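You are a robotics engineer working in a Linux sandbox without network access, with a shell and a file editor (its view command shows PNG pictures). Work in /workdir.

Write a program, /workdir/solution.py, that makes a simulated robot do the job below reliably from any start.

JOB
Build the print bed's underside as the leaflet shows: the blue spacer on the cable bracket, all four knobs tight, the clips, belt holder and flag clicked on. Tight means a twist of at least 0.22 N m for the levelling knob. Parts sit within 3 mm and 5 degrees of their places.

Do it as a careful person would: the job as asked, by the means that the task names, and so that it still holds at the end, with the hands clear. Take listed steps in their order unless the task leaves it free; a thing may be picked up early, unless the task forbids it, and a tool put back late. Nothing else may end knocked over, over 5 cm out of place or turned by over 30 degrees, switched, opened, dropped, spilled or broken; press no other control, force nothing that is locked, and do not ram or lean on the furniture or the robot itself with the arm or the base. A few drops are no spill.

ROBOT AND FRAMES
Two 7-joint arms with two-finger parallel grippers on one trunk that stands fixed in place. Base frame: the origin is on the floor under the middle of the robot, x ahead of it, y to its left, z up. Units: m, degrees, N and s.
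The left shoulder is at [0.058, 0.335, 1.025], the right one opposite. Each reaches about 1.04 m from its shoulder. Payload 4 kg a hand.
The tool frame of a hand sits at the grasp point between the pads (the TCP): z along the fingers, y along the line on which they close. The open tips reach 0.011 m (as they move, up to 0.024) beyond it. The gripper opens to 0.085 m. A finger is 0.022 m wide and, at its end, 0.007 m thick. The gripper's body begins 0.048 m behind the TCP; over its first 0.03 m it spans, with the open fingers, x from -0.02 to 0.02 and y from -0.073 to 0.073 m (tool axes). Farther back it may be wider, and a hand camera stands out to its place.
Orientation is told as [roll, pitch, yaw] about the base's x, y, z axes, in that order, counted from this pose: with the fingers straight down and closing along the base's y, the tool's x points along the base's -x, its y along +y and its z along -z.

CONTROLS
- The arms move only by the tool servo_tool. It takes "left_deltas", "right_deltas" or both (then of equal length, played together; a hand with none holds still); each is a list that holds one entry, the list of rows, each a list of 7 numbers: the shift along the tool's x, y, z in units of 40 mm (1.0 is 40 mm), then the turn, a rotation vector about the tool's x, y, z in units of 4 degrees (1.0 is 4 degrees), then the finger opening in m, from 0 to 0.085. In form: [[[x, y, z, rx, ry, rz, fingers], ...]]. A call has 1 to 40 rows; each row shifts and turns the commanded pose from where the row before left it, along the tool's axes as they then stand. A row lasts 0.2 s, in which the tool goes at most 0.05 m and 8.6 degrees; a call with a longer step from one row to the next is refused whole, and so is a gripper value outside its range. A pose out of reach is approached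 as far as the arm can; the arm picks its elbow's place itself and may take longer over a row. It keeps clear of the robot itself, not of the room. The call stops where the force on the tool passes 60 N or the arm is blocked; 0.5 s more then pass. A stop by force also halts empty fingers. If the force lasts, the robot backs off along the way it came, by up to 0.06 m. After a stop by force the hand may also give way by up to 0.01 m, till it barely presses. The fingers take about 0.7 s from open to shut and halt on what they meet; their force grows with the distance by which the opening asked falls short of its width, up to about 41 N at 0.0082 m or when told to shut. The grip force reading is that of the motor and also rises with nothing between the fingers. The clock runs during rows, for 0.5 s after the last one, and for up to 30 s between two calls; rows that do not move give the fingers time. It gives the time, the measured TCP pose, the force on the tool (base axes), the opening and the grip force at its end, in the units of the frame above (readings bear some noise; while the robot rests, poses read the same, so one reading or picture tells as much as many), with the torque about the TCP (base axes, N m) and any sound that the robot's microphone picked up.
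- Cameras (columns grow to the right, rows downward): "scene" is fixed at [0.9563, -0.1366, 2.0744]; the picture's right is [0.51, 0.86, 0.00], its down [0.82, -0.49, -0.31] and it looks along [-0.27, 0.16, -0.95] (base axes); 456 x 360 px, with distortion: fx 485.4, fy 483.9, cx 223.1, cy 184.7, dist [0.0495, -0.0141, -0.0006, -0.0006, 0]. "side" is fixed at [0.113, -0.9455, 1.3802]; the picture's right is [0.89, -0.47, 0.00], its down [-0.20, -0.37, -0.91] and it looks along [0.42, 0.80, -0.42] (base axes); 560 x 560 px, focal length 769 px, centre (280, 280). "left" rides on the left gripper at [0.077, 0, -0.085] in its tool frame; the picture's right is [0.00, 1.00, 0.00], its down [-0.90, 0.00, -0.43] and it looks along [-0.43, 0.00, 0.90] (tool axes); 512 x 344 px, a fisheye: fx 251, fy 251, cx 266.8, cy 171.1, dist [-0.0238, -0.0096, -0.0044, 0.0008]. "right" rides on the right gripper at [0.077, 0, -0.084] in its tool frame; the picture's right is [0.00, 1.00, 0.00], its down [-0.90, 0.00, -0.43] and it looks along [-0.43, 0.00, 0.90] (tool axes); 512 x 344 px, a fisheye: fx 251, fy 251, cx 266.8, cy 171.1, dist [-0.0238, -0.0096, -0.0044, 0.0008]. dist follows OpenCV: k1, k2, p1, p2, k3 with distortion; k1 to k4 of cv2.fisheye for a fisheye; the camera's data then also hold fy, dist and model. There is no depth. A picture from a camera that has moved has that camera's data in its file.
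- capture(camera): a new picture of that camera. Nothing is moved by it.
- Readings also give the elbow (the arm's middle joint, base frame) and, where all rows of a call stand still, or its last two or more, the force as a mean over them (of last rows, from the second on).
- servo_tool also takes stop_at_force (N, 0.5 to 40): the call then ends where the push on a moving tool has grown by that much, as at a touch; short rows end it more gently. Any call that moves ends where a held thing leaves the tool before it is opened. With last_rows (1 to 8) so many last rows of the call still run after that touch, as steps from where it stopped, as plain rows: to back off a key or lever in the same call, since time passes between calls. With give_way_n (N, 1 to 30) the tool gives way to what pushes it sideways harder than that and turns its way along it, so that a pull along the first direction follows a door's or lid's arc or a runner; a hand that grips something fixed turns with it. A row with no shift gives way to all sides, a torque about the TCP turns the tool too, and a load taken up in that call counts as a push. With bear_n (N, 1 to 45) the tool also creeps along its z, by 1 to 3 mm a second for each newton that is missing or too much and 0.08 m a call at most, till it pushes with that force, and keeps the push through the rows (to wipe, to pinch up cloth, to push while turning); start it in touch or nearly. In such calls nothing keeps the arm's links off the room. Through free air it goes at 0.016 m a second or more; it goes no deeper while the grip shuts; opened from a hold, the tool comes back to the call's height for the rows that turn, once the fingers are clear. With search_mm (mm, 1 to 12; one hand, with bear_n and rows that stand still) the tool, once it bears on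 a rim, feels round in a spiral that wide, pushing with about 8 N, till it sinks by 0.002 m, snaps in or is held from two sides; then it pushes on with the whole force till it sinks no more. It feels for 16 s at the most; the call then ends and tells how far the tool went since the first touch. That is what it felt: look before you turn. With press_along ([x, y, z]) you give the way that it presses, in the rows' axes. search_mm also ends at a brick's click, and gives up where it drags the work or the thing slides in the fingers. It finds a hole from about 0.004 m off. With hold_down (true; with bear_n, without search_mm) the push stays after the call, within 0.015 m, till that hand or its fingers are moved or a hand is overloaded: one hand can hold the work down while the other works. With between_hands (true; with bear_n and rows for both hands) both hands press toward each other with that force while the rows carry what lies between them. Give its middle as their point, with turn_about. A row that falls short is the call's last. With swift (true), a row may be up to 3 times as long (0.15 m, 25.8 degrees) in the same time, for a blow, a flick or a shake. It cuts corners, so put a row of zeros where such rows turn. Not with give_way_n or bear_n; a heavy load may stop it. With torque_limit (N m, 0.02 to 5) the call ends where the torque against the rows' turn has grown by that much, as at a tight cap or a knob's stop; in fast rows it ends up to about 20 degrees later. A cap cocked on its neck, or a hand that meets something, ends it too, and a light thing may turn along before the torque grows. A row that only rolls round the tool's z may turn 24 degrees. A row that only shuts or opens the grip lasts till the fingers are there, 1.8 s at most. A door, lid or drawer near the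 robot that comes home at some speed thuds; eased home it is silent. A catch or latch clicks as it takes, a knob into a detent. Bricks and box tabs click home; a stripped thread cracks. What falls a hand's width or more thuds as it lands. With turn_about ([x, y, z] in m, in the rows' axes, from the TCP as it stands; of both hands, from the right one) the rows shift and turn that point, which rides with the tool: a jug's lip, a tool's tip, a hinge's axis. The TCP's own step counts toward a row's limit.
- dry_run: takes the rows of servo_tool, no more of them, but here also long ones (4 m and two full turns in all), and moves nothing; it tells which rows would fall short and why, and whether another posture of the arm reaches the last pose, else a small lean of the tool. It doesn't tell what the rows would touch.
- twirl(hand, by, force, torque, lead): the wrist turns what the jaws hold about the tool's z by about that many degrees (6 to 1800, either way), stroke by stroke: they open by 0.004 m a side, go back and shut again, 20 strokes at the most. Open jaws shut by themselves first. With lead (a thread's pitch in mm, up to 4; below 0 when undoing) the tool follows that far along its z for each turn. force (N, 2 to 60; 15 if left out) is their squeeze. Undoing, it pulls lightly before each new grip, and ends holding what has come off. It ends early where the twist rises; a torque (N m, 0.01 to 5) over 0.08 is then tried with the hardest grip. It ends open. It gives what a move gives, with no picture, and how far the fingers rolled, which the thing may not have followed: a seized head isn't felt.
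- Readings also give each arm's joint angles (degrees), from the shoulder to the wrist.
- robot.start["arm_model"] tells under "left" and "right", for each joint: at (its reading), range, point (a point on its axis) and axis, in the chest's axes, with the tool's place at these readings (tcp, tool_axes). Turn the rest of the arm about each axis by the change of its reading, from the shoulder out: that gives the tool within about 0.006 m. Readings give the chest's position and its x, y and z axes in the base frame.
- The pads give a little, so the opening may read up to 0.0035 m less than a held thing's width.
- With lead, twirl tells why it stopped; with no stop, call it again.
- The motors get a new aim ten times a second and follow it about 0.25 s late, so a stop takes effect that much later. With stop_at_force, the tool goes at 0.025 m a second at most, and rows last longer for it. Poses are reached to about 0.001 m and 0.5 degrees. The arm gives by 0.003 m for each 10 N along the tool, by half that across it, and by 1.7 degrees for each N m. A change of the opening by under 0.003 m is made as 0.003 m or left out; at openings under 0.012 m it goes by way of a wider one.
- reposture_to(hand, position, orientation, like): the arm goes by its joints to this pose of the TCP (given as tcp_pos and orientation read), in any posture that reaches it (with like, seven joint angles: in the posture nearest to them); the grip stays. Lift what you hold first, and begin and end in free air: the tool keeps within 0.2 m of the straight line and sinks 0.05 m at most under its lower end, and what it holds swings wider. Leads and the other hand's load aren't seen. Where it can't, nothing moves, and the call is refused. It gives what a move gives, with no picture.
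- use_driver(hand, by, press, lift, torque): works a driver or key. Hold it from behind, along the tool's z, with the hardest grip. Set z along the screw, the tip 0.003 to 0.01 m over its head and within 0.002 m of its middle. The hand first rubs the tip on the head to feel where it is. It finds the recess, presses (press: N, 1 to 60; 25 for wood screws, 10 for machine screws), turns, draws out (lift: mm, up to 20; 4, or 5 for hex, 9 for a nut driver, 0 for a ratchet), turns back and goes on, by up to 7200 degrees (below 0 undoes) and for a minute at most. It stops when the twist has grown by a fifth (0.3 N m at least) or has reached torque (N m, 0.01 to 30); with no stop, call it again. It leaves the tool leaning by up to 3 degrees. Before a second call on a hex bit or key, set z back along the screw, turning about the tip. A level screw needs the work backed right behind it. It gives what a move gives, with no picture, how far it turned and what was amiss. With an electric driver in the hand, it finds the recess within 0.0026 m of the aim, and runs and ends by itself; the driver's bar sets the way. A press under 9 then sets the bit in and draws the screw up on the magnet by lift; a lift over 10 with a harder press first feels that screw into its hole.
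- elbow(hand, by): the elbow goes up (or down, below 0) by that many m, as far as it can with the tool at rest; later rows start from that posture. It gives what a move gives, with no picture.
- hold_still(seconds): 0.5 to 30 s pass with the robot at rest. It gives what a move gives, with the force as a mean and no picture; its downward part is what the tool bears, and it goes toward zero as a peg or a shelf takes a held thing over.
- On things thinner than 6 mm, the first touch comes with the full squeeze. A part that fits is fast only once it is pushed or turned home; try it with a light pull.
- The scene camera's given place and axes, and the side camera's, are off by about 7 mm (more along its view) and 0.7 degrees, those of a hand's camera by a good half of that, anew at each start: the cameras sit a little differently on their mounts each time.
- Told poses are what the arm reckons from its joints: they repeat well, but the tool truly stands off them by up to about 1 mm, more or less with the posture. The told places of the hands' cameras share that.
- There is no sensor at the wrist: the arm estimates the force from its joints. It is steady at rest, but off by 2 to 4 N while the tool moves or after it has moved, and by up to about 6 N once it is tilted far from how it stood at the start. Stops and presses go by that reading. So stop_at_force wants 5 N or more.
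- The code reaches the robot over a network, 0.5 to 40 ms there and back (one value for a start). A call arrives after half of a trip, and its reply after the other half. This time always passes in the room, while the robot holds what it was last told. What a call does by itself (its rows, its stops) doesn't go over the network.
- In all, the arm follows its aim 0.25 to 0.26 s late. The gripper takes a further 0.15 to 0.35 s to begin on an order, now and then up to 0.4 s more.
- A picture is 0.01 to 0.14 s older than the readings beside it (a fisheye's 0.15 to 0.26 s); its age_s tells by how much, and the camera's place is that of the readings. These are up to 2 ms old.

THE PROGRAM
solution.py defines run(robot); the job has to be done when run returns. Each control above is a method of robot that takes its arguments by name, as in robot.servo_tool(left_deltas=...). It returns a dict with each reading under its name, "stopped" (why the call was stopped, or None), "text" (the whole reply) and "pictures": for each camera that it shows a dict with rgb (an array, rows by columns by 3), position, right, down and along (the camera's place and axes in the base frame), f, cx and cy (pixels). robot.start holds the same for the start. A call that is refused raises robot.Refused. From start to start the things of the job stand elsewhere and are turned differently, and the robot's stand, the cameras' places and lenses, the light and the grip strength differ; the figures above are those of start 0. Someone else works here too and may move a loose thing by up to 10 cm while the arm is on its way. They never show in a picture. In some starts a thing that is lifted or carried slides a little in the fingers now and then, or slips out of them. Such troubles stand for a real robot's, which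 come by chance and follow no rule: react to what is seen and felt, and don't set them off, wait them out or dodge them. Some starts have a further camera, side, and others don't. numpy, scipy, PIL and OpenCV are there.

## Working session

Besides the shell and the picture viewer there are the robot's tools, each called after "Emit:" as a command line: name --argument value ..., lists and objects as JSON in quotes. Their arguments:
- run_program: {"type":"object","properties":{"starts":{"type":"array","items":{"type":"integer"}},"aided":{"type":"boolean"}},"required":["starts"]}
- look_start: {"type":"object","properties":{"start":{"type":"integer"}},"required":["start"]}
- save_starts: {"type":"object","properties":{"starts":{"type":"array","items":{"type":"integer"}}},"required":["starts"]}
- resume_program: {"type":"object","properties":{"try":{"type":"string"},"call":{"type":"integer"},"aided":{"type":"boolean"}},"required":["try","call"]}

Start 0 reads:
time_s: 0.0
left_tcp_pos: [0.4141, 0.1983, 1.0822]
left_orientation: [-0.1, 0.1, 0.0]
left_contact_force: [0.0, 0.0, 0.0]
left_torque: [0.0, 0.0, 0.0]
left_finger_gap: 0.0853
left_finger_force: 0.0
left_joint angles: [-27.6, 19.5, -65.9, 88.2, 17.8, 83.9, 141.0]
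left_elbow: [0.1758, 0.401, 1.423]
right_tcp_pos: [0.4254, -0.1756, 1.0837]
right_orientation: [0.0, -0.2, 0.0]
right_contact_force: [0.0, 0.0, 0.0]
right_torque: [0.0, 0.0, 0.0]
right_finger_gap: 0.0853
right_finger_force: 0.0
right_joint angles: [-11.5, 16.6, -46.3, 85.4, 12.1, 82.9, 145.0]
right_elbow: [0.172, -0.3601, 1.4289]
chest position: [0.0, -0.0, 1.0249]
chest axes: [[1.0, 0.0, 0.0], [0.0, 1.0, 0.0], [0.0, 0.0, 1.0]]
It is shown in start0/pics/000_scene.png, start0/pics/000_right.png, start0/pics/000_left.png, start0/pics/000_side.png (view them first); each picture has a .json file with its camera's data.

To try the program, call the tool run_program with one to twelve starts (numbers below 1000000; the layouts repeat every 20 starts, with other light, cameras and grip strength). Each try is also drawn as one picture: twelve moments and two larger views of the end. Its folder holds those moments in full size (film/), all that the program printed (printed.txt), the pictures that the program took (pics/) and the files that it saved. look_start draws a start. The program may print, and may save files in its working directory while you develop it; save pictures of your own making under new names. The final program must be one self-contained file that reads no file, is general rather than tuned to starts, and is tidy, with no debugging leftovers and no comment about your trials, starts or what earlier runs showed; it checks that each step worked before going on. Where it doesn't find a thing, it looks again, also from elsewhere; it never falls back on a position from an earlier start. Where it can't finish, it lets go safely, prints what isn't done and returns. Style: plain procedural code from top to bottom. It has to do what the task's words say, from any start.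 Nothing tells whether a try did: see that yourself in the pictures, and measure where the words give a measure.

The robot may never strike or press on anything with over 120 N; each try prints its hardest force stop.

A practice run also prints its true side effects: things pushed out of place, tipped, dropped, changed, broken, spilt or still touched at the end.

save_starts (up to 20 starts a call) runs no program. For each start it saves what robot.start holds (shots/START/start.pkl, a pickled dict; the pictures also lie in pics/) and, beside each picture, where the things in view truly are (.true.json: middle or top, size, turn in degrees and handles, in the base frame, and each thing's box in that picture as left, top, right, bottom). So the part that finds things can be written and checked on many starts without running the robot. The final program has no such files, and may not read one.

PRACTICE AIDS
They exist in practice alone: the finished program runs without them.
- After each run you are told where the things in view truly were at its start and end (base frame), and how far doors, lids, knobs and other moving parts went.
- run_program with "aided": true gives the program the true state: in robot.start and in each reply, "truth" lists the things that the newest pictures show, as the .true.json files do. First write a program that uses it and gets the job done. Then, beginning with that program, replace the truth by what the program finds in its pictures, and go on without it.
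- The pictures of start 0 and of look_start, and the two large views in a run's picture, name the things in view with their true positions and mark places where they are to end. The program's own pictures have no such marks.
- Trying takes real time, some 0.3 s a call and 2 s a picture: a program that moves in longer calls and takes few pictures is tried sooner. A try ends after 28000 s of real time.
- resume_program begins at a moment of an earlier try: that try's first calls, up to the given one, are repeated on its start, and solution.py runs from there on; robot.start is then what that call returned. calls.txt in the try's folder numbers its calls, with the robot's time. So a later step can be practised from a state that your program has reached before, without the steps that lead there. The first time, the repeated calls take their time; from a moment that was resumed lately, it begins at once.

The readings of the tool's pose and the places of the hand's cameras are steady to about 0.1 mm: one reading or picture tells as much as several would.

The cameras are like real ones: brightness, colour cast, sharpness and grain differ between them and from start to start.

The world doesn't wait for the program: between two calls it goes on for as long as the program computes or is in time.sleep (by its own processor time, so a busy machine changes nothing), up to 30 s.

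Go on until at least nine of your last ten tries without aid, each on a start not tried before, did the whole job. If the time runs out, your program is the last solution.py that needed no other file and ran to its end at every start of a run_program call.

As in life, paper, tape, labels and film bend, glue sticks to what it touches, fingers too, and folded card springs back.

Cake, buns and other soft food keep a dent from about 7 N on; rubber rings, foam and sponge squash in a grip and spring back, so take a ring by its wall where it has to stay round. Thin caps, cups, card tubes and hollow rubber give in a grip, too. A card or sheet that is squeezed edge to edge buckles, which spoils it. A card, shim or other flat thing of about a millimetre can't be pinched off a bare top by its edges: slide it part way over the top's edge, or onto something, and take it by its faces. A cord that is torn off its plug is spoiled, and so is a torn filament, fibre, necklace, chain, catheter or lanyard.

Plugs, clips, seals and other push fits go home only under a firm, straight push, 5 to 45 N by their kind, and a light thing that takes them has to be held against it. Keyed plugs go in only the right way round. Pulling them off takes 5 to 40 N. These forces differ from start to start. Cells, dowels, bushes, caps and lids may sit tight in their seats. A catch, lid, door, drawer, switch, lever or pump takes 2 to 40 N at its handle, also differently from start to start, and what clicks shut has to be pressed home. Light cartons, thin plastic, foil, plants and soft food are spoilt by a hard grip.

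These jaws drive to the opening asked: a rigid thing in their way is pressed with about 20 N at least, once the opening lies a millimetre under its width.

```bash
cd /workdir; ls -laR . | head -50; for f in start0/pics/*.json; do echo $f; cat $f; echo; done
```

```text
.:
total 16
drwxr-xr-x  4 agent agent 4096 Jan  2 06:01 .
drwxr-xr-x 22 root  root  4096 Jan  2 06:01 ..
drwxr-xr-x  2 agent agent 4096 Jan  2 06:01 pics
drwxr-xr-x  3 agent agent 4096 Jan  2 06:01 start0

./pics:
total 8
drwxr-xr-x 2 agent agent 4096 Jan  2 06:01 .
drwxr-xr-x 4 agent agent 4096 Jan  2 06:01 ..

./start0:
total 12
drwxr-xr-x 3 agent agent 4096 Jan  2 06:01 .
drwxr-xr-x 4 agent agent 4096 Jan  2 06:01 ..
drwxr-xr-x 2 agent agent 4096 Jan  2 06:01 pics

./start0/pics:
total 1296
drwxr-xr-x 2 agent agent   4096 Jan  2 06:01 .
drwxr-xr-x 3 agent agent   4096 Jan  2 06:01 ..
-rw-r--r-- 1 agent agent    273 Jan  1  1970 000_left.json
-rw-r--r-- 1 agent agent 267927 Jan  1  1970 000_left.png
-rw-r--r-- 1 agent agent    271 Jan  1  1970 000_right.json
-rw-r--r-- 1 agent agent 287765 Jan  1  1970 000_right.png
-rw-r--r-- 1 agent agent    277 Jan  1  1970 000_scene.json
-rw-r--r-- 1 agent agent 267724 Jan  1  1970 000_scene.png
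-rw-r--r-- 1 agent agent    198 Jan  1  1970 000_side.json
-rw-r--r-- 1 agent agent 469502 Jan  1  1970 000_side.png
start0/pics/000_left.json
{"position": [0.3369, 0.1992, 1.167], "right": [0.0003, 1.0, -0.0014], "down": [0.9035, 0.0004, 0.4285], "along": [0.4285, -0.0014, -0.9035], "f": 251.0, "cx": 266.8, "cy": 171.1, "fy": 251.0, "dist": [-0.0238, -0.0096, -0.0044, 0.0008], "model": "fisheye", "age_s": 0.213}
start0/pics/000_right.json
{"position": [0.348, -0.1751, 1.1688], "right": [0.0007, 1.0, 0.0005], "down": [0.901, -0.0008, 0.4339], "along": [0.4339, 0.0001, -0.901], "f": 251.0, "cx": 266.8, "cy": 171.1, "fy": 251.0, "dist": [-0.0238, -0.0096, -0.0044, 0.0008], "model": "fisheye", "age_s": 0.171}
start0/pics/000_scene.json
{"position": [0.9563, -0.1366, 2.0744], "right": [0.5136, 0.858, 0.0], "down": [0.8154, -0.4881, -0.3114], "along": [-0.2672, 0.1599, -0.9503], "f": 485.4, "cx": 223.1, "cy": 184.7, "fy": 483.9, "dist": [0.0495, -0.0141, -0.0006, -0.0006, 0], "model": "radial", "age_s": 0.016}
start0/pics/000_side.json
{"position": [0.113, -0.9455, 1.3802], "right": [0.8851, -0.4655, 0.0], "down": [-0.1961, -0.3729, -0.9069], "along": [0.4222, 0.8027, -0.4213], "f": 769.3, "cx": 280.0, "cy": 280.0, "age_s": 0.037}
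```

View /workdir/start0/pics/000_scene.png

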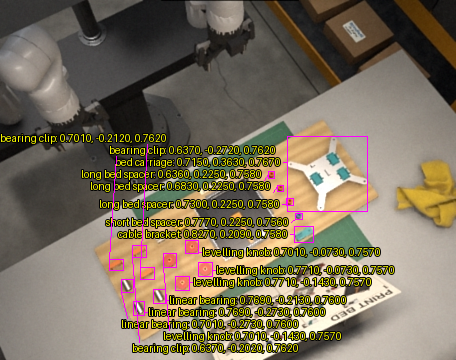

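View /workdir/start0/pics/000_right.png

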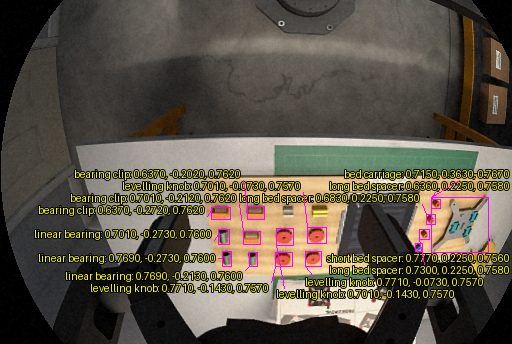

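View /workdir/start0/pics/000_left.png

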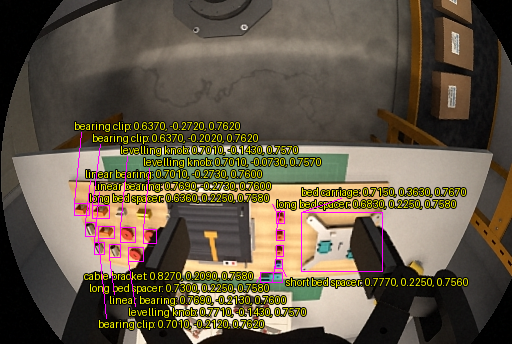

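View /workdir/start0/pics/000_side.png

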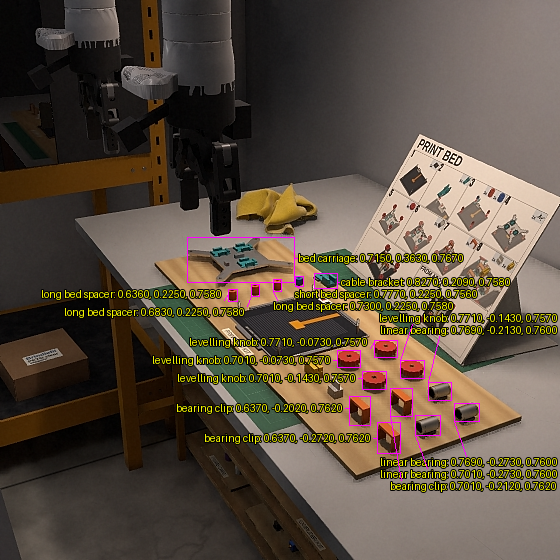

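Emit:
save_starts --starts '[0,1,2,3,4,5,6,7,8,9,10,11,12,13,14,15,16,17,18,19]'

```text
shots/0: start.pkl, pics/000_scene.true.json, pics/000_right.true.json, pics/000_left.true.json, pics/000_side.true.json
shots/1: start.pkl, pics/000_scene.true.json, pics/000_right.true.json, pics/000_left.true.json, pics/000_side.true.json
shots/2: start.pkl, pics/000_scene.true.json, pics/000_right.true.json, pics/000_left.true.json, pics/000_side.true.json
shots/3: start.pkl, pics/000_scene.true.json, pics/000_right.true.json, pics/000_left.true.json, pics/000_side.true.json
shots/4: start.pkl, pics/000_scene.true.json, pics/000_right.true.json, pics/000_left.true.json, pics/000_side.true.json
shots/5: start.pkl, pics/000_scene.true.json, pics/000_right.true.json, pics/000_left.true.json, pics/000_side.true.json
shots/6: start.pkl, pics/000_scene.true.json, pics/000_right.true.json, pics/000_left.true.json, pics/000_side.true.json
shots/7: start.pkl, pics/000_scene.true.json, pics/000_right.true.json, pics/000_left.true.json, pics/000_side.true.json
shots/8: start.pkl, pics/000_scene.true.json, pics/000_right.true.json, pics/000_left.true.json, pics/000_side.true.json
shots/9: start.pkl, pics/000_scene.true.json, pics/000_right.true.json, pics/000_left.true.json, pics/000_side.true.json
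shots/10: start.pkl, pics/000_scene.true.json, pics/000_right.true.json, pics/000_left.true.json, pics/000_side.true.json
shots/11: start.pkl, pics/000_scene.true.json, pics/000_right.true.json, pics/000_left.true.json, pics/000_side.true.json
shots/12: start.pkl, pics/000_scene.true.json, pics/000_right.true.json, pics/000_left.true.json, pics/000_side.true.json
shots/13: start.pkl, pics/000_scene.true.json, pics/000_right.true.json, pics/000_left.true.json, pics/000_side.true.json
shots/14: start.pkl, pics/000_scene.true.json, pics/000_right.true.json, pics/000_left.true.json, pics/000_side.true.json
shots/15: start.pkl, pics/000_scene.true.json, pics/000_right.true.json, pics/000_left.true.json, pics/000_side.true.json
shots/16: start.pkl, pics/000_scene.true.json, pics/000_right.true.json, pics/000_left.true.json, pics/000_side.true.json
shots/17: start.pkl, pics/000_scene.true.json, pics/000_right.true.json, pics/000_left.true.json, pics/000_side.true.json
shots/18: start.pkl, pics/000_scene.true.json, pics/000_right.true.json, pics/000_left.true.json, pics/000_side.true.json
shots/19: start.pkl, pics/000_scene.true.json, pics/000_right.true.json, pics/000_left.true.json, pics/000_side.true.json
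```

```bash
cd /workdir; ls -R shots | head -40; ls pics | head; nproc; free -g; python3 -c "import cv2, scipy, numpy, sys; print(cv2.__version__, scipy.__version__, numpy.__version__, sys.version)"; pip list 2>/dev/null | head -50
```

```text
shots:
0
1
10
11
12
13
14
15
16
17
18
19
2
3
4
5
6
7
8
9

shots/0:
pics
start.pkl

shots/0/pics:
000_left.json
000_left.png
000_left.true.json
000_right.json
000_right.png
000_right.true.json
000_scene.json
000_scene.png
000_scene.true.json
000_side.json
000_side.png
000_side.true.json

2
               total        used        free      shared  buff/cache   available
Mem:               3           0           3           0           0           3
Swap:              0           0           0
4.12.0 1.16.1 2.3.5 3.13.15 (main, Aug  5 2026, 12:25:43) [GCC 15.3.0]
```

```bash
cd /workdir; cat shots/0/pics/000_scene.true.json; echo; python3 -c "
import pickle
d=pickle.load(open('shots/0/start.pkl','rb'))
for k,v in d.items():
    if k=='pictures':
        for c,p in v.items(): print(c,{kk:(vv if kk!='rgb' else vv.shape) for kk,vv in p.items()})
    else: print(k,v)
"
```

```text
{"time_s": 0.0, "things": [{"name": "cable bracket", "centre": [0.827, 0.209, 0.758], "size": [0.02, 0.052, 0.018], "yaw": -180.0, "tilt": 0, "foot_top_z": [0.749, 0.767], "box": [294, 226, 313, 242]}, {"name": "short bed spacer", "centre": [0.777, 0.225, 0.756], "size": [0.016, 0.016, 0.014], "yaw": -90.0, "tilt": 0, "foot_top_z": [0.749, 0.763], "box": [295, 213, 302, 219]}, {"name": "long bed spacer", "centre": [0.73, 0.225, 0.758], "size": [0.016, 0.016, 0.018], "yaw": -90.0, "tilt": 0, "foot_top_z": [0.749, 0.767], "box": [286, 198, 293, 205]}, {"name": "long bed spacer", "centre": [0.683, 0.225, 0.758], "size": [0.016, 0.016, 0.018], "yaw": -90.0, "tilt":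 0, "foot_top_z": [0.749, 0.767], "box": [277, 185, 283, 191]}, {"name": "long bed spacer", "centre": [0.636, 0.225, 0.758], "size": [0.016, 0.016, 0.018], "yaw": -90.0, "tilt": 0, "foot_top_z": [0.749, 0.767], "box": [268, 171, 274, 178]}, {"name": "bed carriage", "centre": [0.715, 0.363, 0.767], "size": [0.168, 0.168, 0.013], "yaw": -90.0, "tilt": 0, "foot_top_z": [0.761, 0.774], "box": [287, 136, 367, 211]}, {"name": "linear bearing", "centre": [0.769, -0.213, 0.76], "size": [0.019, 0.029, 0.019], "yaw": -90.0, "tilt": 4, "foot_top_z": [0.75, 0.771], "box": [153, 289, 165, 303]}, {"name": "linear bearing", "centre": [0.769, -0.273, 0.76], "size": [0.019, 0.029, 0.019], "yaw": -90.0, "tilt": 4, "foot_top_z": [0.75, 0.771], "box": [133, 301, 144, 315]}, {"name": "linear bearing", "centre": [0.701, -0.273, 0.76], "size": [0.019, 0.029, 0.019], "yaw": -90.0, "tilt": 4, "foot_top_z": [0.75, 0.771], "box": [121, 279, 133, 292]}, {"name": "levelling knob", "centre": [0.771, -0.073, 0.757], "size": [0.036, 0.034, 0.016], "yaw": -90.0, "tilt": 0, "foot_top_z": [0.749, 0.765], "box": [198, 262, 212, 276]}, {"name": "levelling knob", "centre": [0.771, -0.143, 0.757], "size": [0.036, 0.034, 0.016], "yaw": -90.0, "tilt": 0, "foot_top_z": [0.749, 0.765], "box": [175, 276, 189, 290]}, {"name": "levelling knob", "centre": [0.701, -0.073, 0.757], "size": [0.036, 0.034, 0.016], "yaw": -90.0, "tilt": 0, "foot_top_z": [0.749, 0.765], "box": [185, 240, 198, 253]}, {"name": "levelling knob", "centre": [0.701, -0.143, 0.757], "size": [0.036, 0.034, 0.016], "yaw": -90.0, "tilt": 0, "foot_top_z": [0.749, 0.765], "box": [163, 253, 176, 267]}, {"name": "bearing clip", "centre": [0.637, -0.202, 0.762], "size": [0.033, 0.012, 0.026], "yaw": -90.0, "tilt": 0, "foot_top_z": [0.749, 0.774], "box": [132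, 245, 146, 257]}, {"name": "bearing clip", "centre": [0.637, -0.272, 0.762], "size": [0.033, 0.012, 0.026], "yaw": -90.0, "tilt": 0, "foot_top_z": [0.749, 0.774], "box": [109, 259, 123, 270]}, {"name": "bearing clip", "centre": [0.701, -0.212, 0.762], "size": [0.033, 0.012, 0.026], "yaw": -90.0, "tilt": 0, "foot_top_z": [0.749, 0.774], "box": [140, 267, 154, 279]}]}
stopped None
text time_s: 0.0
left_tcp_pos: [0.4141, 0.1983, 1.0822]
left_orientation: [-0.1, 0.1, 0.0]
left_contact_force: [0.0, 0.0, 0.0]
left_torque: [0.0, 0.0, 0.0]
left_finger_gap: 0.0853
left_finger_force: 0.0
left_joint angles: [-27.6, 19.5, -65.9, 88.2, 17.8, 83.9, 141.0]
left_elbow: [0.1758, 0.401, 1.423]
right_tcp_pos: [0.4254, -0.1756, 1.0837]
right_orientation: [0.0, -0.2, 0.0]
right_contact_force: [0.0, 0.0, 0.0]
right_torque: [0.0, 0.0, 0.0]
right_finger_gap: 0.0853
right_finger_force: 0.0
right_joint angles: [-11.5, 16.6, -46.3, 85.4, 12.1, 82.9, 145.0]
right_elbow: [0.172, -0.3601, 1.4289]
chest position: [0.0, -0.0, 1.0249]
chest axes: [[1.0, 0.0, 0.0], [0.0, 1.0, 0.0], [0.0, 0.0, 1.0]]
time_s 0.0
left_tcp_pos [0.4141, 0.1983, 1.0822]
left_orientation [-0.1, 0.1, 0.0]
left_contact_force [0.0, 0.0, 0.0]
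left_torque [0.0, 0.0, 0.0]
left_finger_gap 0.0853
left_finger_force 0.0
left_joint angles [-27.6, 19.5, -65.9, 88.2, 17.8, 83.9, 141.0]
left_elbow [0.1758, 0.401, 1.423]
right_tcp_pos [0.4254, -0.1756, 1.0837]
right_orientation [0.0, -0.2, 0.0]
right_contact_force [0.0, 0.0, 0.0]
right_torque [0.0, 0.0, 0.0]
right_finger_gap 0.0853
right_finger_force 0.0
right_joint angles [-11.5, 16.6, -46.3, 85.4, 12.1, 82.9, 145.0]
right_elbow [0.172, -0.3601, 1.4289]
chest position [0.0, -0.0, 1.0249]
chest axes [[1.0, 0.0, 0.0], [0.0, 1.0, 0.0], [0.0, 0.0, 1.0]]
scene {'position': array([ 0.9563, -0.1366,  2.0744]), 'right': array([0.5136, 0.858 , 0.    ]), 'down': array([ 0.8154, -0.4881, -0.3114]), 'along': array([-0.2672,  0.1599, -0.9503]), 'f': 485.4, 'cx': 223.1, 'cy': 184.7, 'fy': 483.9, 'dist': array([ 0.0495, -0.0141, -0.0006, -0.0006,  0.    ]), 'model': 'radial', 'age_s': 0.016, 'rgb': (360, 456, 3)}
right {'position': array([ 0.348 , -0.1751,  1.1688]), 'right': array([7.e-04, 1.e+00, 5.e-04]), 'down': array([ 9.010e-01, -8.000e-04,  4.339e-01]), 'along': array([ 4.339e-01,  1.000e-04, -9.010e-01]), 'f': 251.0, 'cx': 266.8, 'cy': 171.1, 'fy': 251.0, 'dist': array([-0.0238, -0.0096, -0.0044,  0.0008]), 'model': 'fisheye', 'age_s': 0.171, 'rgb': (344, 512, 3)}
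left {'position': array([0.3369, 0.1992, 1.167 ]), 'right': array([ 3.0e-04,  1.0e+00, -1.4e-03]), 'down': array([9.035e-01, 4.000e-04, 4.285e-01]), 'along': array([ 0.4285, -0.0014, -0.9035]), 'f': 251.0, 'cx': 266.8, 'cy': 171.1, 'fy': 251.0, 'dist': array([-0.0238, -0.0096, -0.0044,  0.0008]), 'model': 'fisheye', 'age_s': 0.213, 'rgb': (344, 512, 3)}
side {'position': array([ 0.113 , -0.9455,  1.3802]), 'right': array([ 0.8851, -0.4655,  0.    ]), 'down': array([-0.1961, -0.3729, -0.9069]), 'along': array([ 0.4222,  0.8027, -0.4213]), 'f': 769.3, 'cx': 280.0, 'cy': 280.0, 'age_s': 0.037, 'rgb': (560, 560, 3)}
arm_model {'left': {'at': [-27.57, 19.54, -65.94, 88.17, 17.78, 83.93, 140.98], 'range': [[-175.0, 175.0], [-126.0, 126.0], [-175.0, 175.0], [2.0, 145.0], [-175.0, 175.0], [-117.0, 117.0], [-175.0, 175.0]], 'point': [[0.06, 0.33, -0.1284], [0.0575, 0.3348, 0.0], [0.117, 0.373, 0.1983], [0.1757, 0.4007, 0.3985], [0.333, 0.2653, 0.3783], [0.4147, 0.1988, 0.367], [0.4143, 0.1985, 0.1995]], 'axis': [[0.0, 0.0, -1.0], [-0.4628, 0.8865, 0.0], [0.2966, 0.1548, 0.9424], [0.5741, 0.7597, -0.3055], [0.7723, -0.6264, -0.1063], [0.6298, 0.7768, -0.0019], [-0.0017, -0.0011, -1.0]], 'slides': [False, False, False, False, False, False, False], 'tcp': [0.4141, 0.1983, 0.0575], 'tool_axes': [[-1.0, 0.0002, 0.0017], [0.0002, 1.0, -0.0011], [-0.0017, -0.0011, -1.0]]}, 'right': {'at': [-11.53, 16.59, -46.29, 85.37, 12.11, 82.92, 144.96], 'range': [[-175.0, 175.0], [-126.0, 126.0], [-175.0, 175.0], [2.0, 145.0], [-175.0, 175.0], [-117.0, 117.0], [-175.0, 175.0]], 'point': [[0.06, -0.33, -0.1284], [0.0589, -0.3353, 0.0], [0.1165, -0.3535, 0.2016], [0.1719, -0.3603, 0.4046], [0.338, -0.2365, 0.381], [0.4241, -0.176, 0.3684], [0.4247, -0.1757, 0.2009]], 'axis': [[0.0, 0.0, 1.0], [0.1999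, 0.9798, 0.0], [-0.2798, 0.0571, -0.9584], [-0.5406, 0.8155, 0.2064], [-0.8134, -0.5694, 0.1193], [-0.5737, 0.8191, -0.0019], [-0.0043, -0.0008, 1.0]], 'slides': [False, False, False, False, False, False, False], 'tcp': [0.4253, -0.1756, 0.0589], 'tool_axes': [[-1.0, 0.0005, -0.0043], [0.0005, 1.0, 0.0008], [0.0043, 0.0008, -1.0]]}}
```

```bash
cd /workdir; mkdir -p tmp; python3 -c "
from PIL import Image
im=Image.open('shots/0/pics/000_side.png'); im.crop((330,120,560,370)).resize((1150,1250),Image.LANCZOS).save('tmp/a.png')
im.crop((170,210,540,490)).resize((1480,1120),Image.LANCZOS).save('tmp/b.png')
"
```

```text
(no output)
```

View /workdir/tmp/a.png

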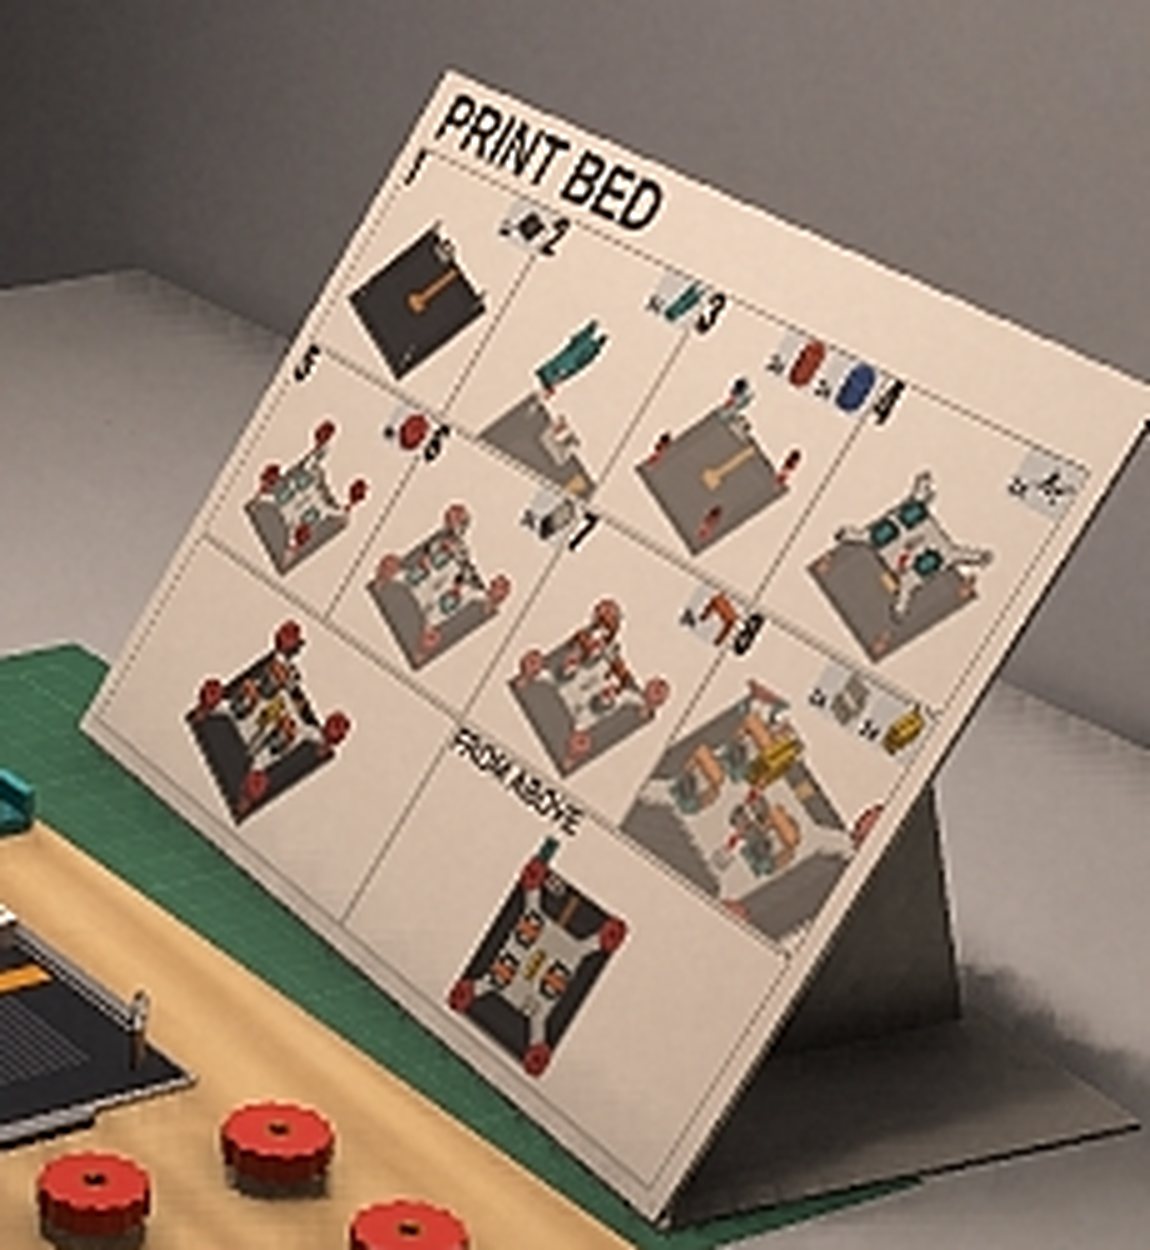

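View /workdir/tmp/b.png

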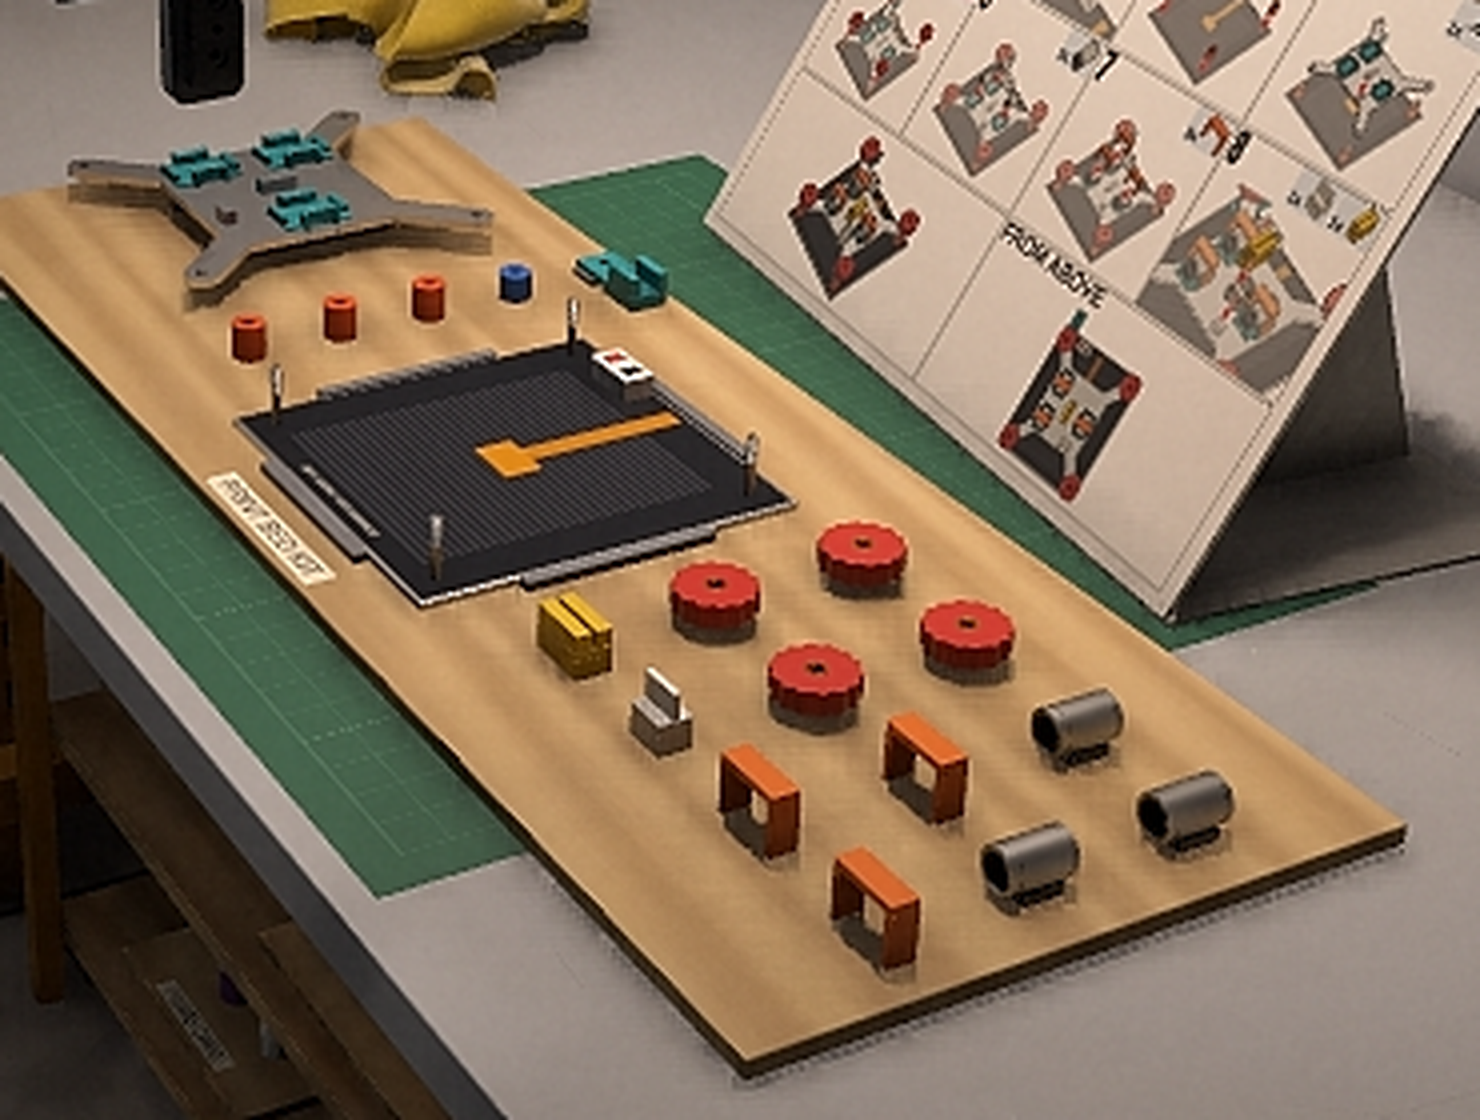

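```bash
cd /workdir; python3 -c "
from PIL import Image
import os
W=Image.new('RGB',(456*4,360*3))
for k in range(2):
  W=Image.new('RGB',(456*4,360*3))
  for i in range(10):
    im=Image.open(f'shots/{i+10*k}/pics/000_scene.png'); 
    W.paste(im.resize((456,360)),((i%4)*456,(i//4)*360))
  W.save(f'tmp/sc{k}.png')
for i in range(20): print(i,Image.open(f'shots/{i}/pics/000_scene.png').size,Image.open(f'shots/{i}/pics/000_left.png').size, os.path.exists(f'shots/{i}/pics/000_side.png'))
"
python3 - <<'E'
import json,pickle,glob
for i in range(20):
    d=pickle.load(open(f'/workdir/shots/{i}/start.pkl','rb'))
    print('---',i,d['left_tcp_pos'],d['right_tcp_pos'],d['chest position'],d['left_orientation'],d['right_orientation'])
    seen={}
    for f in glob.glob(f'/workdir/shots/{i}/pics/*.true.json'):
        for t in json.load(open(f))['things']:
            seen[(t['name'],tuple(t['centre']))]=t
    if i<4:
        for k in sorted(seen): print('   ',k,seen[k]['size'],seen[k]['yaw'],seen[k].get('foot_top_z'))
    else:
        print('   ',[(k[0],k[1],seen[k]['yaw']) for k in sorted(seen) if k[0] in('bed carriage','cable bracket')], len(seen))
E
```

```text
0 (456, 360) (512, 344) True
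1 (456, 360) (512, 344) True
2 (456, 360) (512, 344) True
3 (456, 360) (512, 344) True
4 (456, 360) (512, 344) True
5 (456, 360) (512, 344) True
6 (456, 360) (512, 344) True
7 (456, 360) (512, 344) True
8 (456, 360) (512, 344) True
9 (456, 360) (512, 344) True
10 (456, 360) (512, 344) True
11 (456, 360) (512, 344) True
12 (456, 360) (512, 344) True
13 (456, 360) (512, 344) True
14 (456, 360) (512, 344) True
15 (456, 360) (512, 344) True
16 (456, 360) (512, 344) True
17 (456, 360) (512, 344) True
18 (456, 360) (512, 344) True
19 (456, 360) (512, 344) True
--- 0 [0.4141, 0.1983, 1.0822] [0.4254, -0.1756, 1.0837] [0.0, -0.0, 1.0249] [-0.1, 0.1, 0.0] [0.0, -0.2, 0.0]
    ('bearing clip', (0.637, -0.272, 0.762)) [0.033, 0.012, 0.026] -90.0 [0.749, 0.774]
    ('bearing clip', (0.637, -0.202, 0.762)) [0.033, 0.012, 0.026] -90.0 [0.749, 0.774]
    ('bearing clip', (0.701, -0.212, 0.762)) [0.033, 0.012, 0.026] -90.0 [0.749, 0.774]
    ('bed carriage', (0.715, 0.363, 0.767)) [0.168, 0.168, 0.013] -90.0 [0.761, 0.774]
    ('cable bracket', (0.827, 0.209, 0.758)) [0.02, 0.052, 0.018] -180.0 [0.749, 0.767]
    ('levelling knob', (0.701, -0.143, 0.757)) [0.036, 0.034, 0.016] -90.0 [0.749, 0.765]
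    ('levelling knob', (0.701, -0.073, 0.757)) [0.036, 0.034, 0.016] -90.0 [0.749, 0.765]
    ('levelling knob', (0.771, -0.143, 0.757)) [0.036, 0.034, 0.016] -90.0 [0.749, 0.765]
    ('levelling knob', (0.771, -0.073, 0.757)) [0.036, 0.034, 0.016] -90.0 [0.749, 0.765]
    ('linear bearing', (0.701, -0.273, 0.76)) [0.019, 0.029, 0.019] -90.0 [0.75, 0.771]
    ('linear bearing', (0.769, -0.273, 0.76)) [0.019, 0.029, 0.019] -90.0 [0.75, 0.771]
    ('linear bearing', (0.769, -0.213, 0.76)) [0.019, 0.029, 0.019] -90.0 [0.75, 0.771]
    ('long bed spacer', (0.636, 0.225, 0.758)) [0.016, 0.016, 0.018] -90.0 [0.749, 0.767]
    ('long bed spacer', (0.683, 0.225, 0.758)) [0.016, 0.016, 0.018] -90.0 [0.749, 0.767]
    ('long bed spacer', (0.73, 0.225, 0.758)) [0.016, 0.016, 0.018] -90.0 [0.749, 0.767]
    ('short bed spacer', (0.777, 0.225, 0.756)) [0.016, 0.016, 0.014] -90.0 [0.749, 0.763]
--- 1 [0.476, 0.2624, 1.0779] [0.4854, -0.245, 1.0533] [-0.0001, -0.0002, 1.0248] [0.1, 0.0, 0.1] [0.1, -0.1, -0.1]
    ('bearing clip', (0.637, -0.272, 0.762)) [0.033, 0.012, 0.026] -90.0 [0.749, 0.774]
    ('bearing clip', (0.637, -0.202, 0.762)) [0.033, 0.012, 0.026] -90.0 [0.749, 0.774]
    ('bearing clip', (0.701, -0.212, 0.762)) [0.033, 0.012, 0.026] -90.0 [0.749, 0.774]
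    ('bed carriage', (0.715, 0.363, 0.767)) [0.168, 0.168, 0.013] -90.0 [0.761, 0.774]
    ('cable bracket', (0.827, 0.209, 0.758)) [0.02, 0.052, 0.018] -180.0 [0.749, 0.767]
    ('levelling knob', (0.701, -0.143, 0.757)) [0.036, 0.034, 0.016] -90.0 [0.749, 0.765]
    ('levelling knob', (0.701, -0.073, 0.757)) [0.036, 0.034, 0.016] -90.0 [0.749, 0.765]
    ('levelling knob', (0.771, -0.143, 0.757)) [0.036, 0.034, 0.016] -90.0 [0.749, 0.765]
    ('levelling knob', (0.771, -0.073, 0.757)) [0.036, 0.034, 0.016] -90.0 [0.749, 0.765]
    ('linear bearing', (0.701, -0.273, 0.76)) [0.019, 0.029, 0.019] -90.0 [0.75, 0.771]
    ('linear bearing', (0.769, -0.273, 0.76)) [0.019, 0.029, 0.019] -90.0 [0.75, 0.771]
    ('linear bearing', (0.769, -0.213, 0.76)) [0.019, 0.029, 0.019] -90.0 [0.75, 0.771]
    ('long bed spacer', (0.636, 0.225, 0.758)) [0.016, 0.016, 0.018] -90.0 [0.749, 0.767]
    ('long bed spacer', (0.683, 0.225, 0.758)) [0.016, 0.016, 0.018] -90.0 [0.749, 0.767]
    ('long bed spacer', (0.73, 0.225, 0.758)) [0.016, 0.016, 0.018] -90.0 [0.749, 0.767]
    ('short bed spacer', (0.777, 0.225, 0.756)) [0.016, 0.016, 0.014] -90.0 [0.749, 0.763]
--- 2 [0.429, 0.1644, 1.061] [0.429, -0.1653, 1.0788] [-0.0, 0.0001, 1.025] [0.0, 0.0, -0.1] [0.0, 0.0, 0.0]
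    ('bearing clip', (0.637, -0.272, 0.762)) [0.033, 0.012, 0.026] -90.0 [0.749, 0.774]
    ('bearing clip', (0.637, -0.202, 0.762)) [0.033, 0.012, 0.026] -90.0 [0.749, 0.774]
    ('bearing clip', (0.701, -0.212, 0.762)) [0.033, 0.012, 0.026] -90.0 [0.749, 0.774]
    ('bed carriage', (0.715, 0.363, 0.767)) [0.168, 0.168, 0.013] -90.0 [0.761, 0.774]
    ('cable bracket', (0.827, 0.209, 0.758)) [0.02, 0.052, 0.018] -180.0 [0.749, 0.767]
    ('levelling knob', (0.701, -0.143, 0.757)) [0.036, 0.034, 0.016] -90.0 [0.749, 0.765]
    ('levelling knob', (0.701, -0.073, 0.757)) [0.036, 0.034, 0.016] -90.0 [0.749, 0.765]
    ('levelling knob', (0.771, -0.143, 0.757)) [0.036, 0.034, 0.016] -90.0 [0.749, 0.765]
    ('levelling knob', (0.771, -0.073, 0.757)) [0.036, 0.034, 0.016] -90.0 [0.749, 0.765]
    ('linear bearing', (0.701, -0.273, 0.76)) [0.019, 0.029, 0.019] -90.0 [0.75, 0.771]
    ('linear bearing', (0.769, -0.273, 0.76)) [0.019, 0.029, 0.019] -90.0 [0.75, 0.771]
    ('linear bearing', (0.769, -0.213, 0.76)) [0.019, 0.029, 0.019] -90.0 [0.75, 0.771]
    ('long bed spacer', (0.636, 0.225, 0.758)) [0.016, 0.016, 0.018] -90.0 [0.749, 0.767]
    ('long bed spacer', (0.683, 0.225, 0.758)) [0.016, 0.016, 0.018] -90.0 [0.749, 0.767]
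    ('long bed spacer', (0.73, 0.225, 0.758)) [0.016, 0.016, 0.018] -90.0 [0.749, 0.767]
    ('short bed spacer', (0.777, 0.225, 0.756)) [0.016, 0.016, 0.014] -90.0 [0.749, 0.763]
--- 3 [0.5151, 0.1717, 0.9832] [0.4954, -0.2236, 0.9992] [0.0, -0.0, 1.0247] [0.0, 0.0, 0.0] [0.0, 0.0, 0.0]
    ('bearing clip', (0.637, -0.272, 0.762)) [0.033, 0.012, 0.026] -90.0 [0.749, 0.774]
    ('bearing clip', (0.637, -0.202, 0.762)) [0.033, 0.012, 0.026] -90.0 [0.749, 0.774]
    ('bearing clip', (0.701, -0.212, 0.762)) [0.033, 0.012, 0.026] -90.0 [0.749, 0.774]
    ('bed carriage', (0.715, 0.363, 0.767)) [0.168, 0.168, 0.013] -90.0 [0.761, 0.774]
    ('cable bracket', (0.827, 0.209, 0.758)) [0.02, 0.052, 0.018] -180.0 [0.749, 0.767]
    ('levelling knob', (0.701, -0.143, 0.757)) [0.036, 0.034, 0.016] -90.0 [0.749, 0.765]
    ('levelling knob', (0.701, -0.073, 0.757)) [0.036, 0.034, 0.016] -90.0 [0.749, 0.765]
    ('levelling knob', (0.771, -0.143, 0.757)) [0.036, 0.034, 0.016] -90.0 [0.749, 0.765]
    ('levelling knob', (0.771, -0.073, 0.757)) [0.036, 0.034, 0.016] -90.0 [0.749, 0.765]
    ('linear bearing', (0.701, -0.273, 0.76)) [0.019, 0.029, 0.019] -90.0 [0.75, 0.771]
    ('linear bearing', (0.769, -0.273, 0.76)) [0.019, 0.029, 0.019] -90.0 [0.75, 0.771]
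    ('linear bearing', (0.769, -0.213, 0.76)) [0.019, 0.029, 0.019] -90.0 [0.75, 0.771]
    ('long bed spacer', (0.636, 0.225, 0.758)) [0.016, 0.016, 0.018] -90.0 [0.749, 0.767]
    ('long bed spacer', (0.683, 0.225, 0.758)) [0.016, 0.016, 0.018] -90.0 [0.749, 0.767]
    ('long bed spacer', (0.73, 0.225, 0.758)) [0.016, 0.016, 0.018] -90.0 [0.749, 0.767]
    ('short bed spacer', (0.777, 0.225, 0.756)) [0.016, 0.016, 0.014] -90.0 [0.749, 0.763]
--- 4 [0.4271, 0.1688, 1.0747] [0.4896, -0.2363, 1.0424] [0.0002, 0.0, 1.0246] [0.0, 0.0, 0.0] [0.0, -0.1, -0.1]
    [('bed carriage', (0.715, 0.363, 0.767), -90.0), ('cable bracket', (0.827, 0.209, 0.758), -180.0)] 16
--- 5 [0.5052, 0.2007, 0.997] [0.5098, -0.1897, 0.9944] [0.0, -0.0, 1.0248] [0.0, 0.0, 0.0] [0.0, 0.0, -0.1]
    [('bed carriage', (0.715, 0.363, 0.767), -90.0), ('cable bracket', (0.827, 0.209, 0.758), -180.0)] 16
--- 6 [0.4374, 0.1424, 1.0687] [0.4212, -0.186, 1.0779] [0.0, 0.0, 1.0247] [0.0, -0.1, 0.1] [0.1, -0.1, -0.1]
    [('bed carriage', (0.715, 0.363, 0.767), -90.0), ('cable bracket', (0.827, 0.209, 0.758), -180.0)] 16
--- 7 [0.5034, 0.2042, 1.0436] [0.4852, -0.246, 1.065] [0.0001, -0.0001, 1.0248] [0.0, 0.0, 0.0] [0.1, -0.1, -0.2]
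    [('bed carriage', (0.715, 0.363, 0.767), -90.0), ('cable bracket', (0.827, 0.209, 0.758), -180.0)] 16
--- 8 [0.5069, 0.1948, 1.0002] [0.5077, -0.194, 1.0123] [-0.0, -0.0001, 1.0249] [-0.1, 0.0, -0.1] [0.0, 0.0, -0.1]
    [('bed carriage', (0.715, 0.363, 0.767), -90.0), ('cable bracket', (0.827, 0.209, 0.758), -180.0)] 16
--- 9 [0.4341, 0.1513, 1.0567] [0.5152, -0.1739, 0.9971] [0.0001, 0.0, 1.0249] [0.0, 0.0, -0.1] [0.1, 0.0, 0.0]
    [('bed carriage', (0.715, 0.363, 0.767), -90.0), ('cable bracket', (0.827, 0.209, 0.758), -180.0)] 16
--- 10 [0.4955, 0.2229, 1.014] [0.4989, -0.2149, 1.0559] [0.0001, 0.0, 1.0247] [-0.1, 0.1, 0.1] [0.0, -0.1, 0.0]
    [('bed carriage', (0.715, 0.363, 0.767), -90.0), ('cable bracket', (0.827, 0.209, 0.758), -180.0)] 16
--- 11 [0.4952, 0.2243, 1.0115] [0.4338, -0.15, 1.0869] [-0.0, -0.0002, 1.0248] [0.0, -0.1, 0.0] [-0.1, 0.0, 0.1]
    [('bed carriage', (0.715, 0.363, 0.767), -90.0), ('cable bracket', (0.827, 0.209, 0.758), -180.0)] 16
--- 12 [0.5381, 0.2219, 0.9922] [0.5101, -0.1877, 1.0242] [-0.0002, 0.0001, 1.0245] [0.0, 0.0, 0.0] [0.0, 0.0, 0.0]
    [('bed carriage', (0.715, 0.363, 0.767), -90.0), ('cable bracket', (0.827, 0.209, 0.758), -180.0)] 16
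--- 13 [0.4077, 0.2124, 1.0922] [0.478, -0.2592, 1.0641] [-0.0001, -0.0, 1.0248] [0.0, 0.0, 0.0] [0.1, -0.1, -0.2]
    [('bed carriage', (0.715, 0.363, 0.767), -90.0), ('cable bracket', (0.827, 0.209, 0.758), -180.0)] 16
--- 14 [0.4968, 0.2227, 1.0197] [0.3126, -0.5695, 1.0539] [-0.0, -0.0001, 1.0248] [0.0, -0.1, 0.0] [0.0, 0.0, 0.0]
    [('bed carriage', (0.715, 0.363, 0.767), -90.0), ('cable bracket', (0.827, 0.209, 0.758), -180.0)] 16
--- 15 [0.5157, 0.1724, 1.0083] [0.4873, -0.2417, 1.0096] [-0.0, 0.0003, 1.0247] [-0.1, 0.0, 0.1] [-0.1, -0.2, -0.2]
    [('bed carriage', (0.715, 0.363, 0.767), -90.0), ('cable bracket', (0.827, 0.209, 0.758), -180.0)] 16
--- 16 [0.5167, 0.1686, 0.9878] [0.4786, -0.2583, 1.0234] [0.0001, 0.0001, 1.0248] [0.0, 0.0, 0.0] [0.0, -0.1, -0.1]
    [('bed carriage', (0.715, 0.363, 0.767), -90.0), ('cable bracket', (0.827, 0.209, 0.758), -180.0)] 16
--- 17 [0.5119, 0.1816, 1.0456] [0.4932, -0.2289, 1.0519] [0.0001, 0.0, 1.0247] [0.0, -0.1, -0.1] [0.0, -0.1, -0.1]
    [('bed carriage', (0.715, 0.363, 0.767), -90.0), ('cable bracket', (0.827, 0.209, 0.758), -180.0)] 16
--- 18 [0.5121, 0.1812, 1.026] [0.4881, -0.2394, 1.0318] [-0.0, 0.0001, 1.0248] [0.0, -0.1, 0.0] [0.0, -0.1, 0.0]
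    [('bed carriage', (0.715, 0.363, 0.767), -90.0), ('cable bracket', (0.827, 0.209, 0.758), -180.0)] 16
--- 19 [0.5032, 0.2049, 1.0016] [0.4975, -0.2196, 0.9893] [0.0002, 0.0001, 1.0248] [0.0, 0.0, 0.0] [0.0, -0.1, -0.1]
    [('bed carriage', (0.715, 0.363, 0.767), -90.0), ('cable bracket', (0.827, 0.209, 0.758), -180.0)] 16
```

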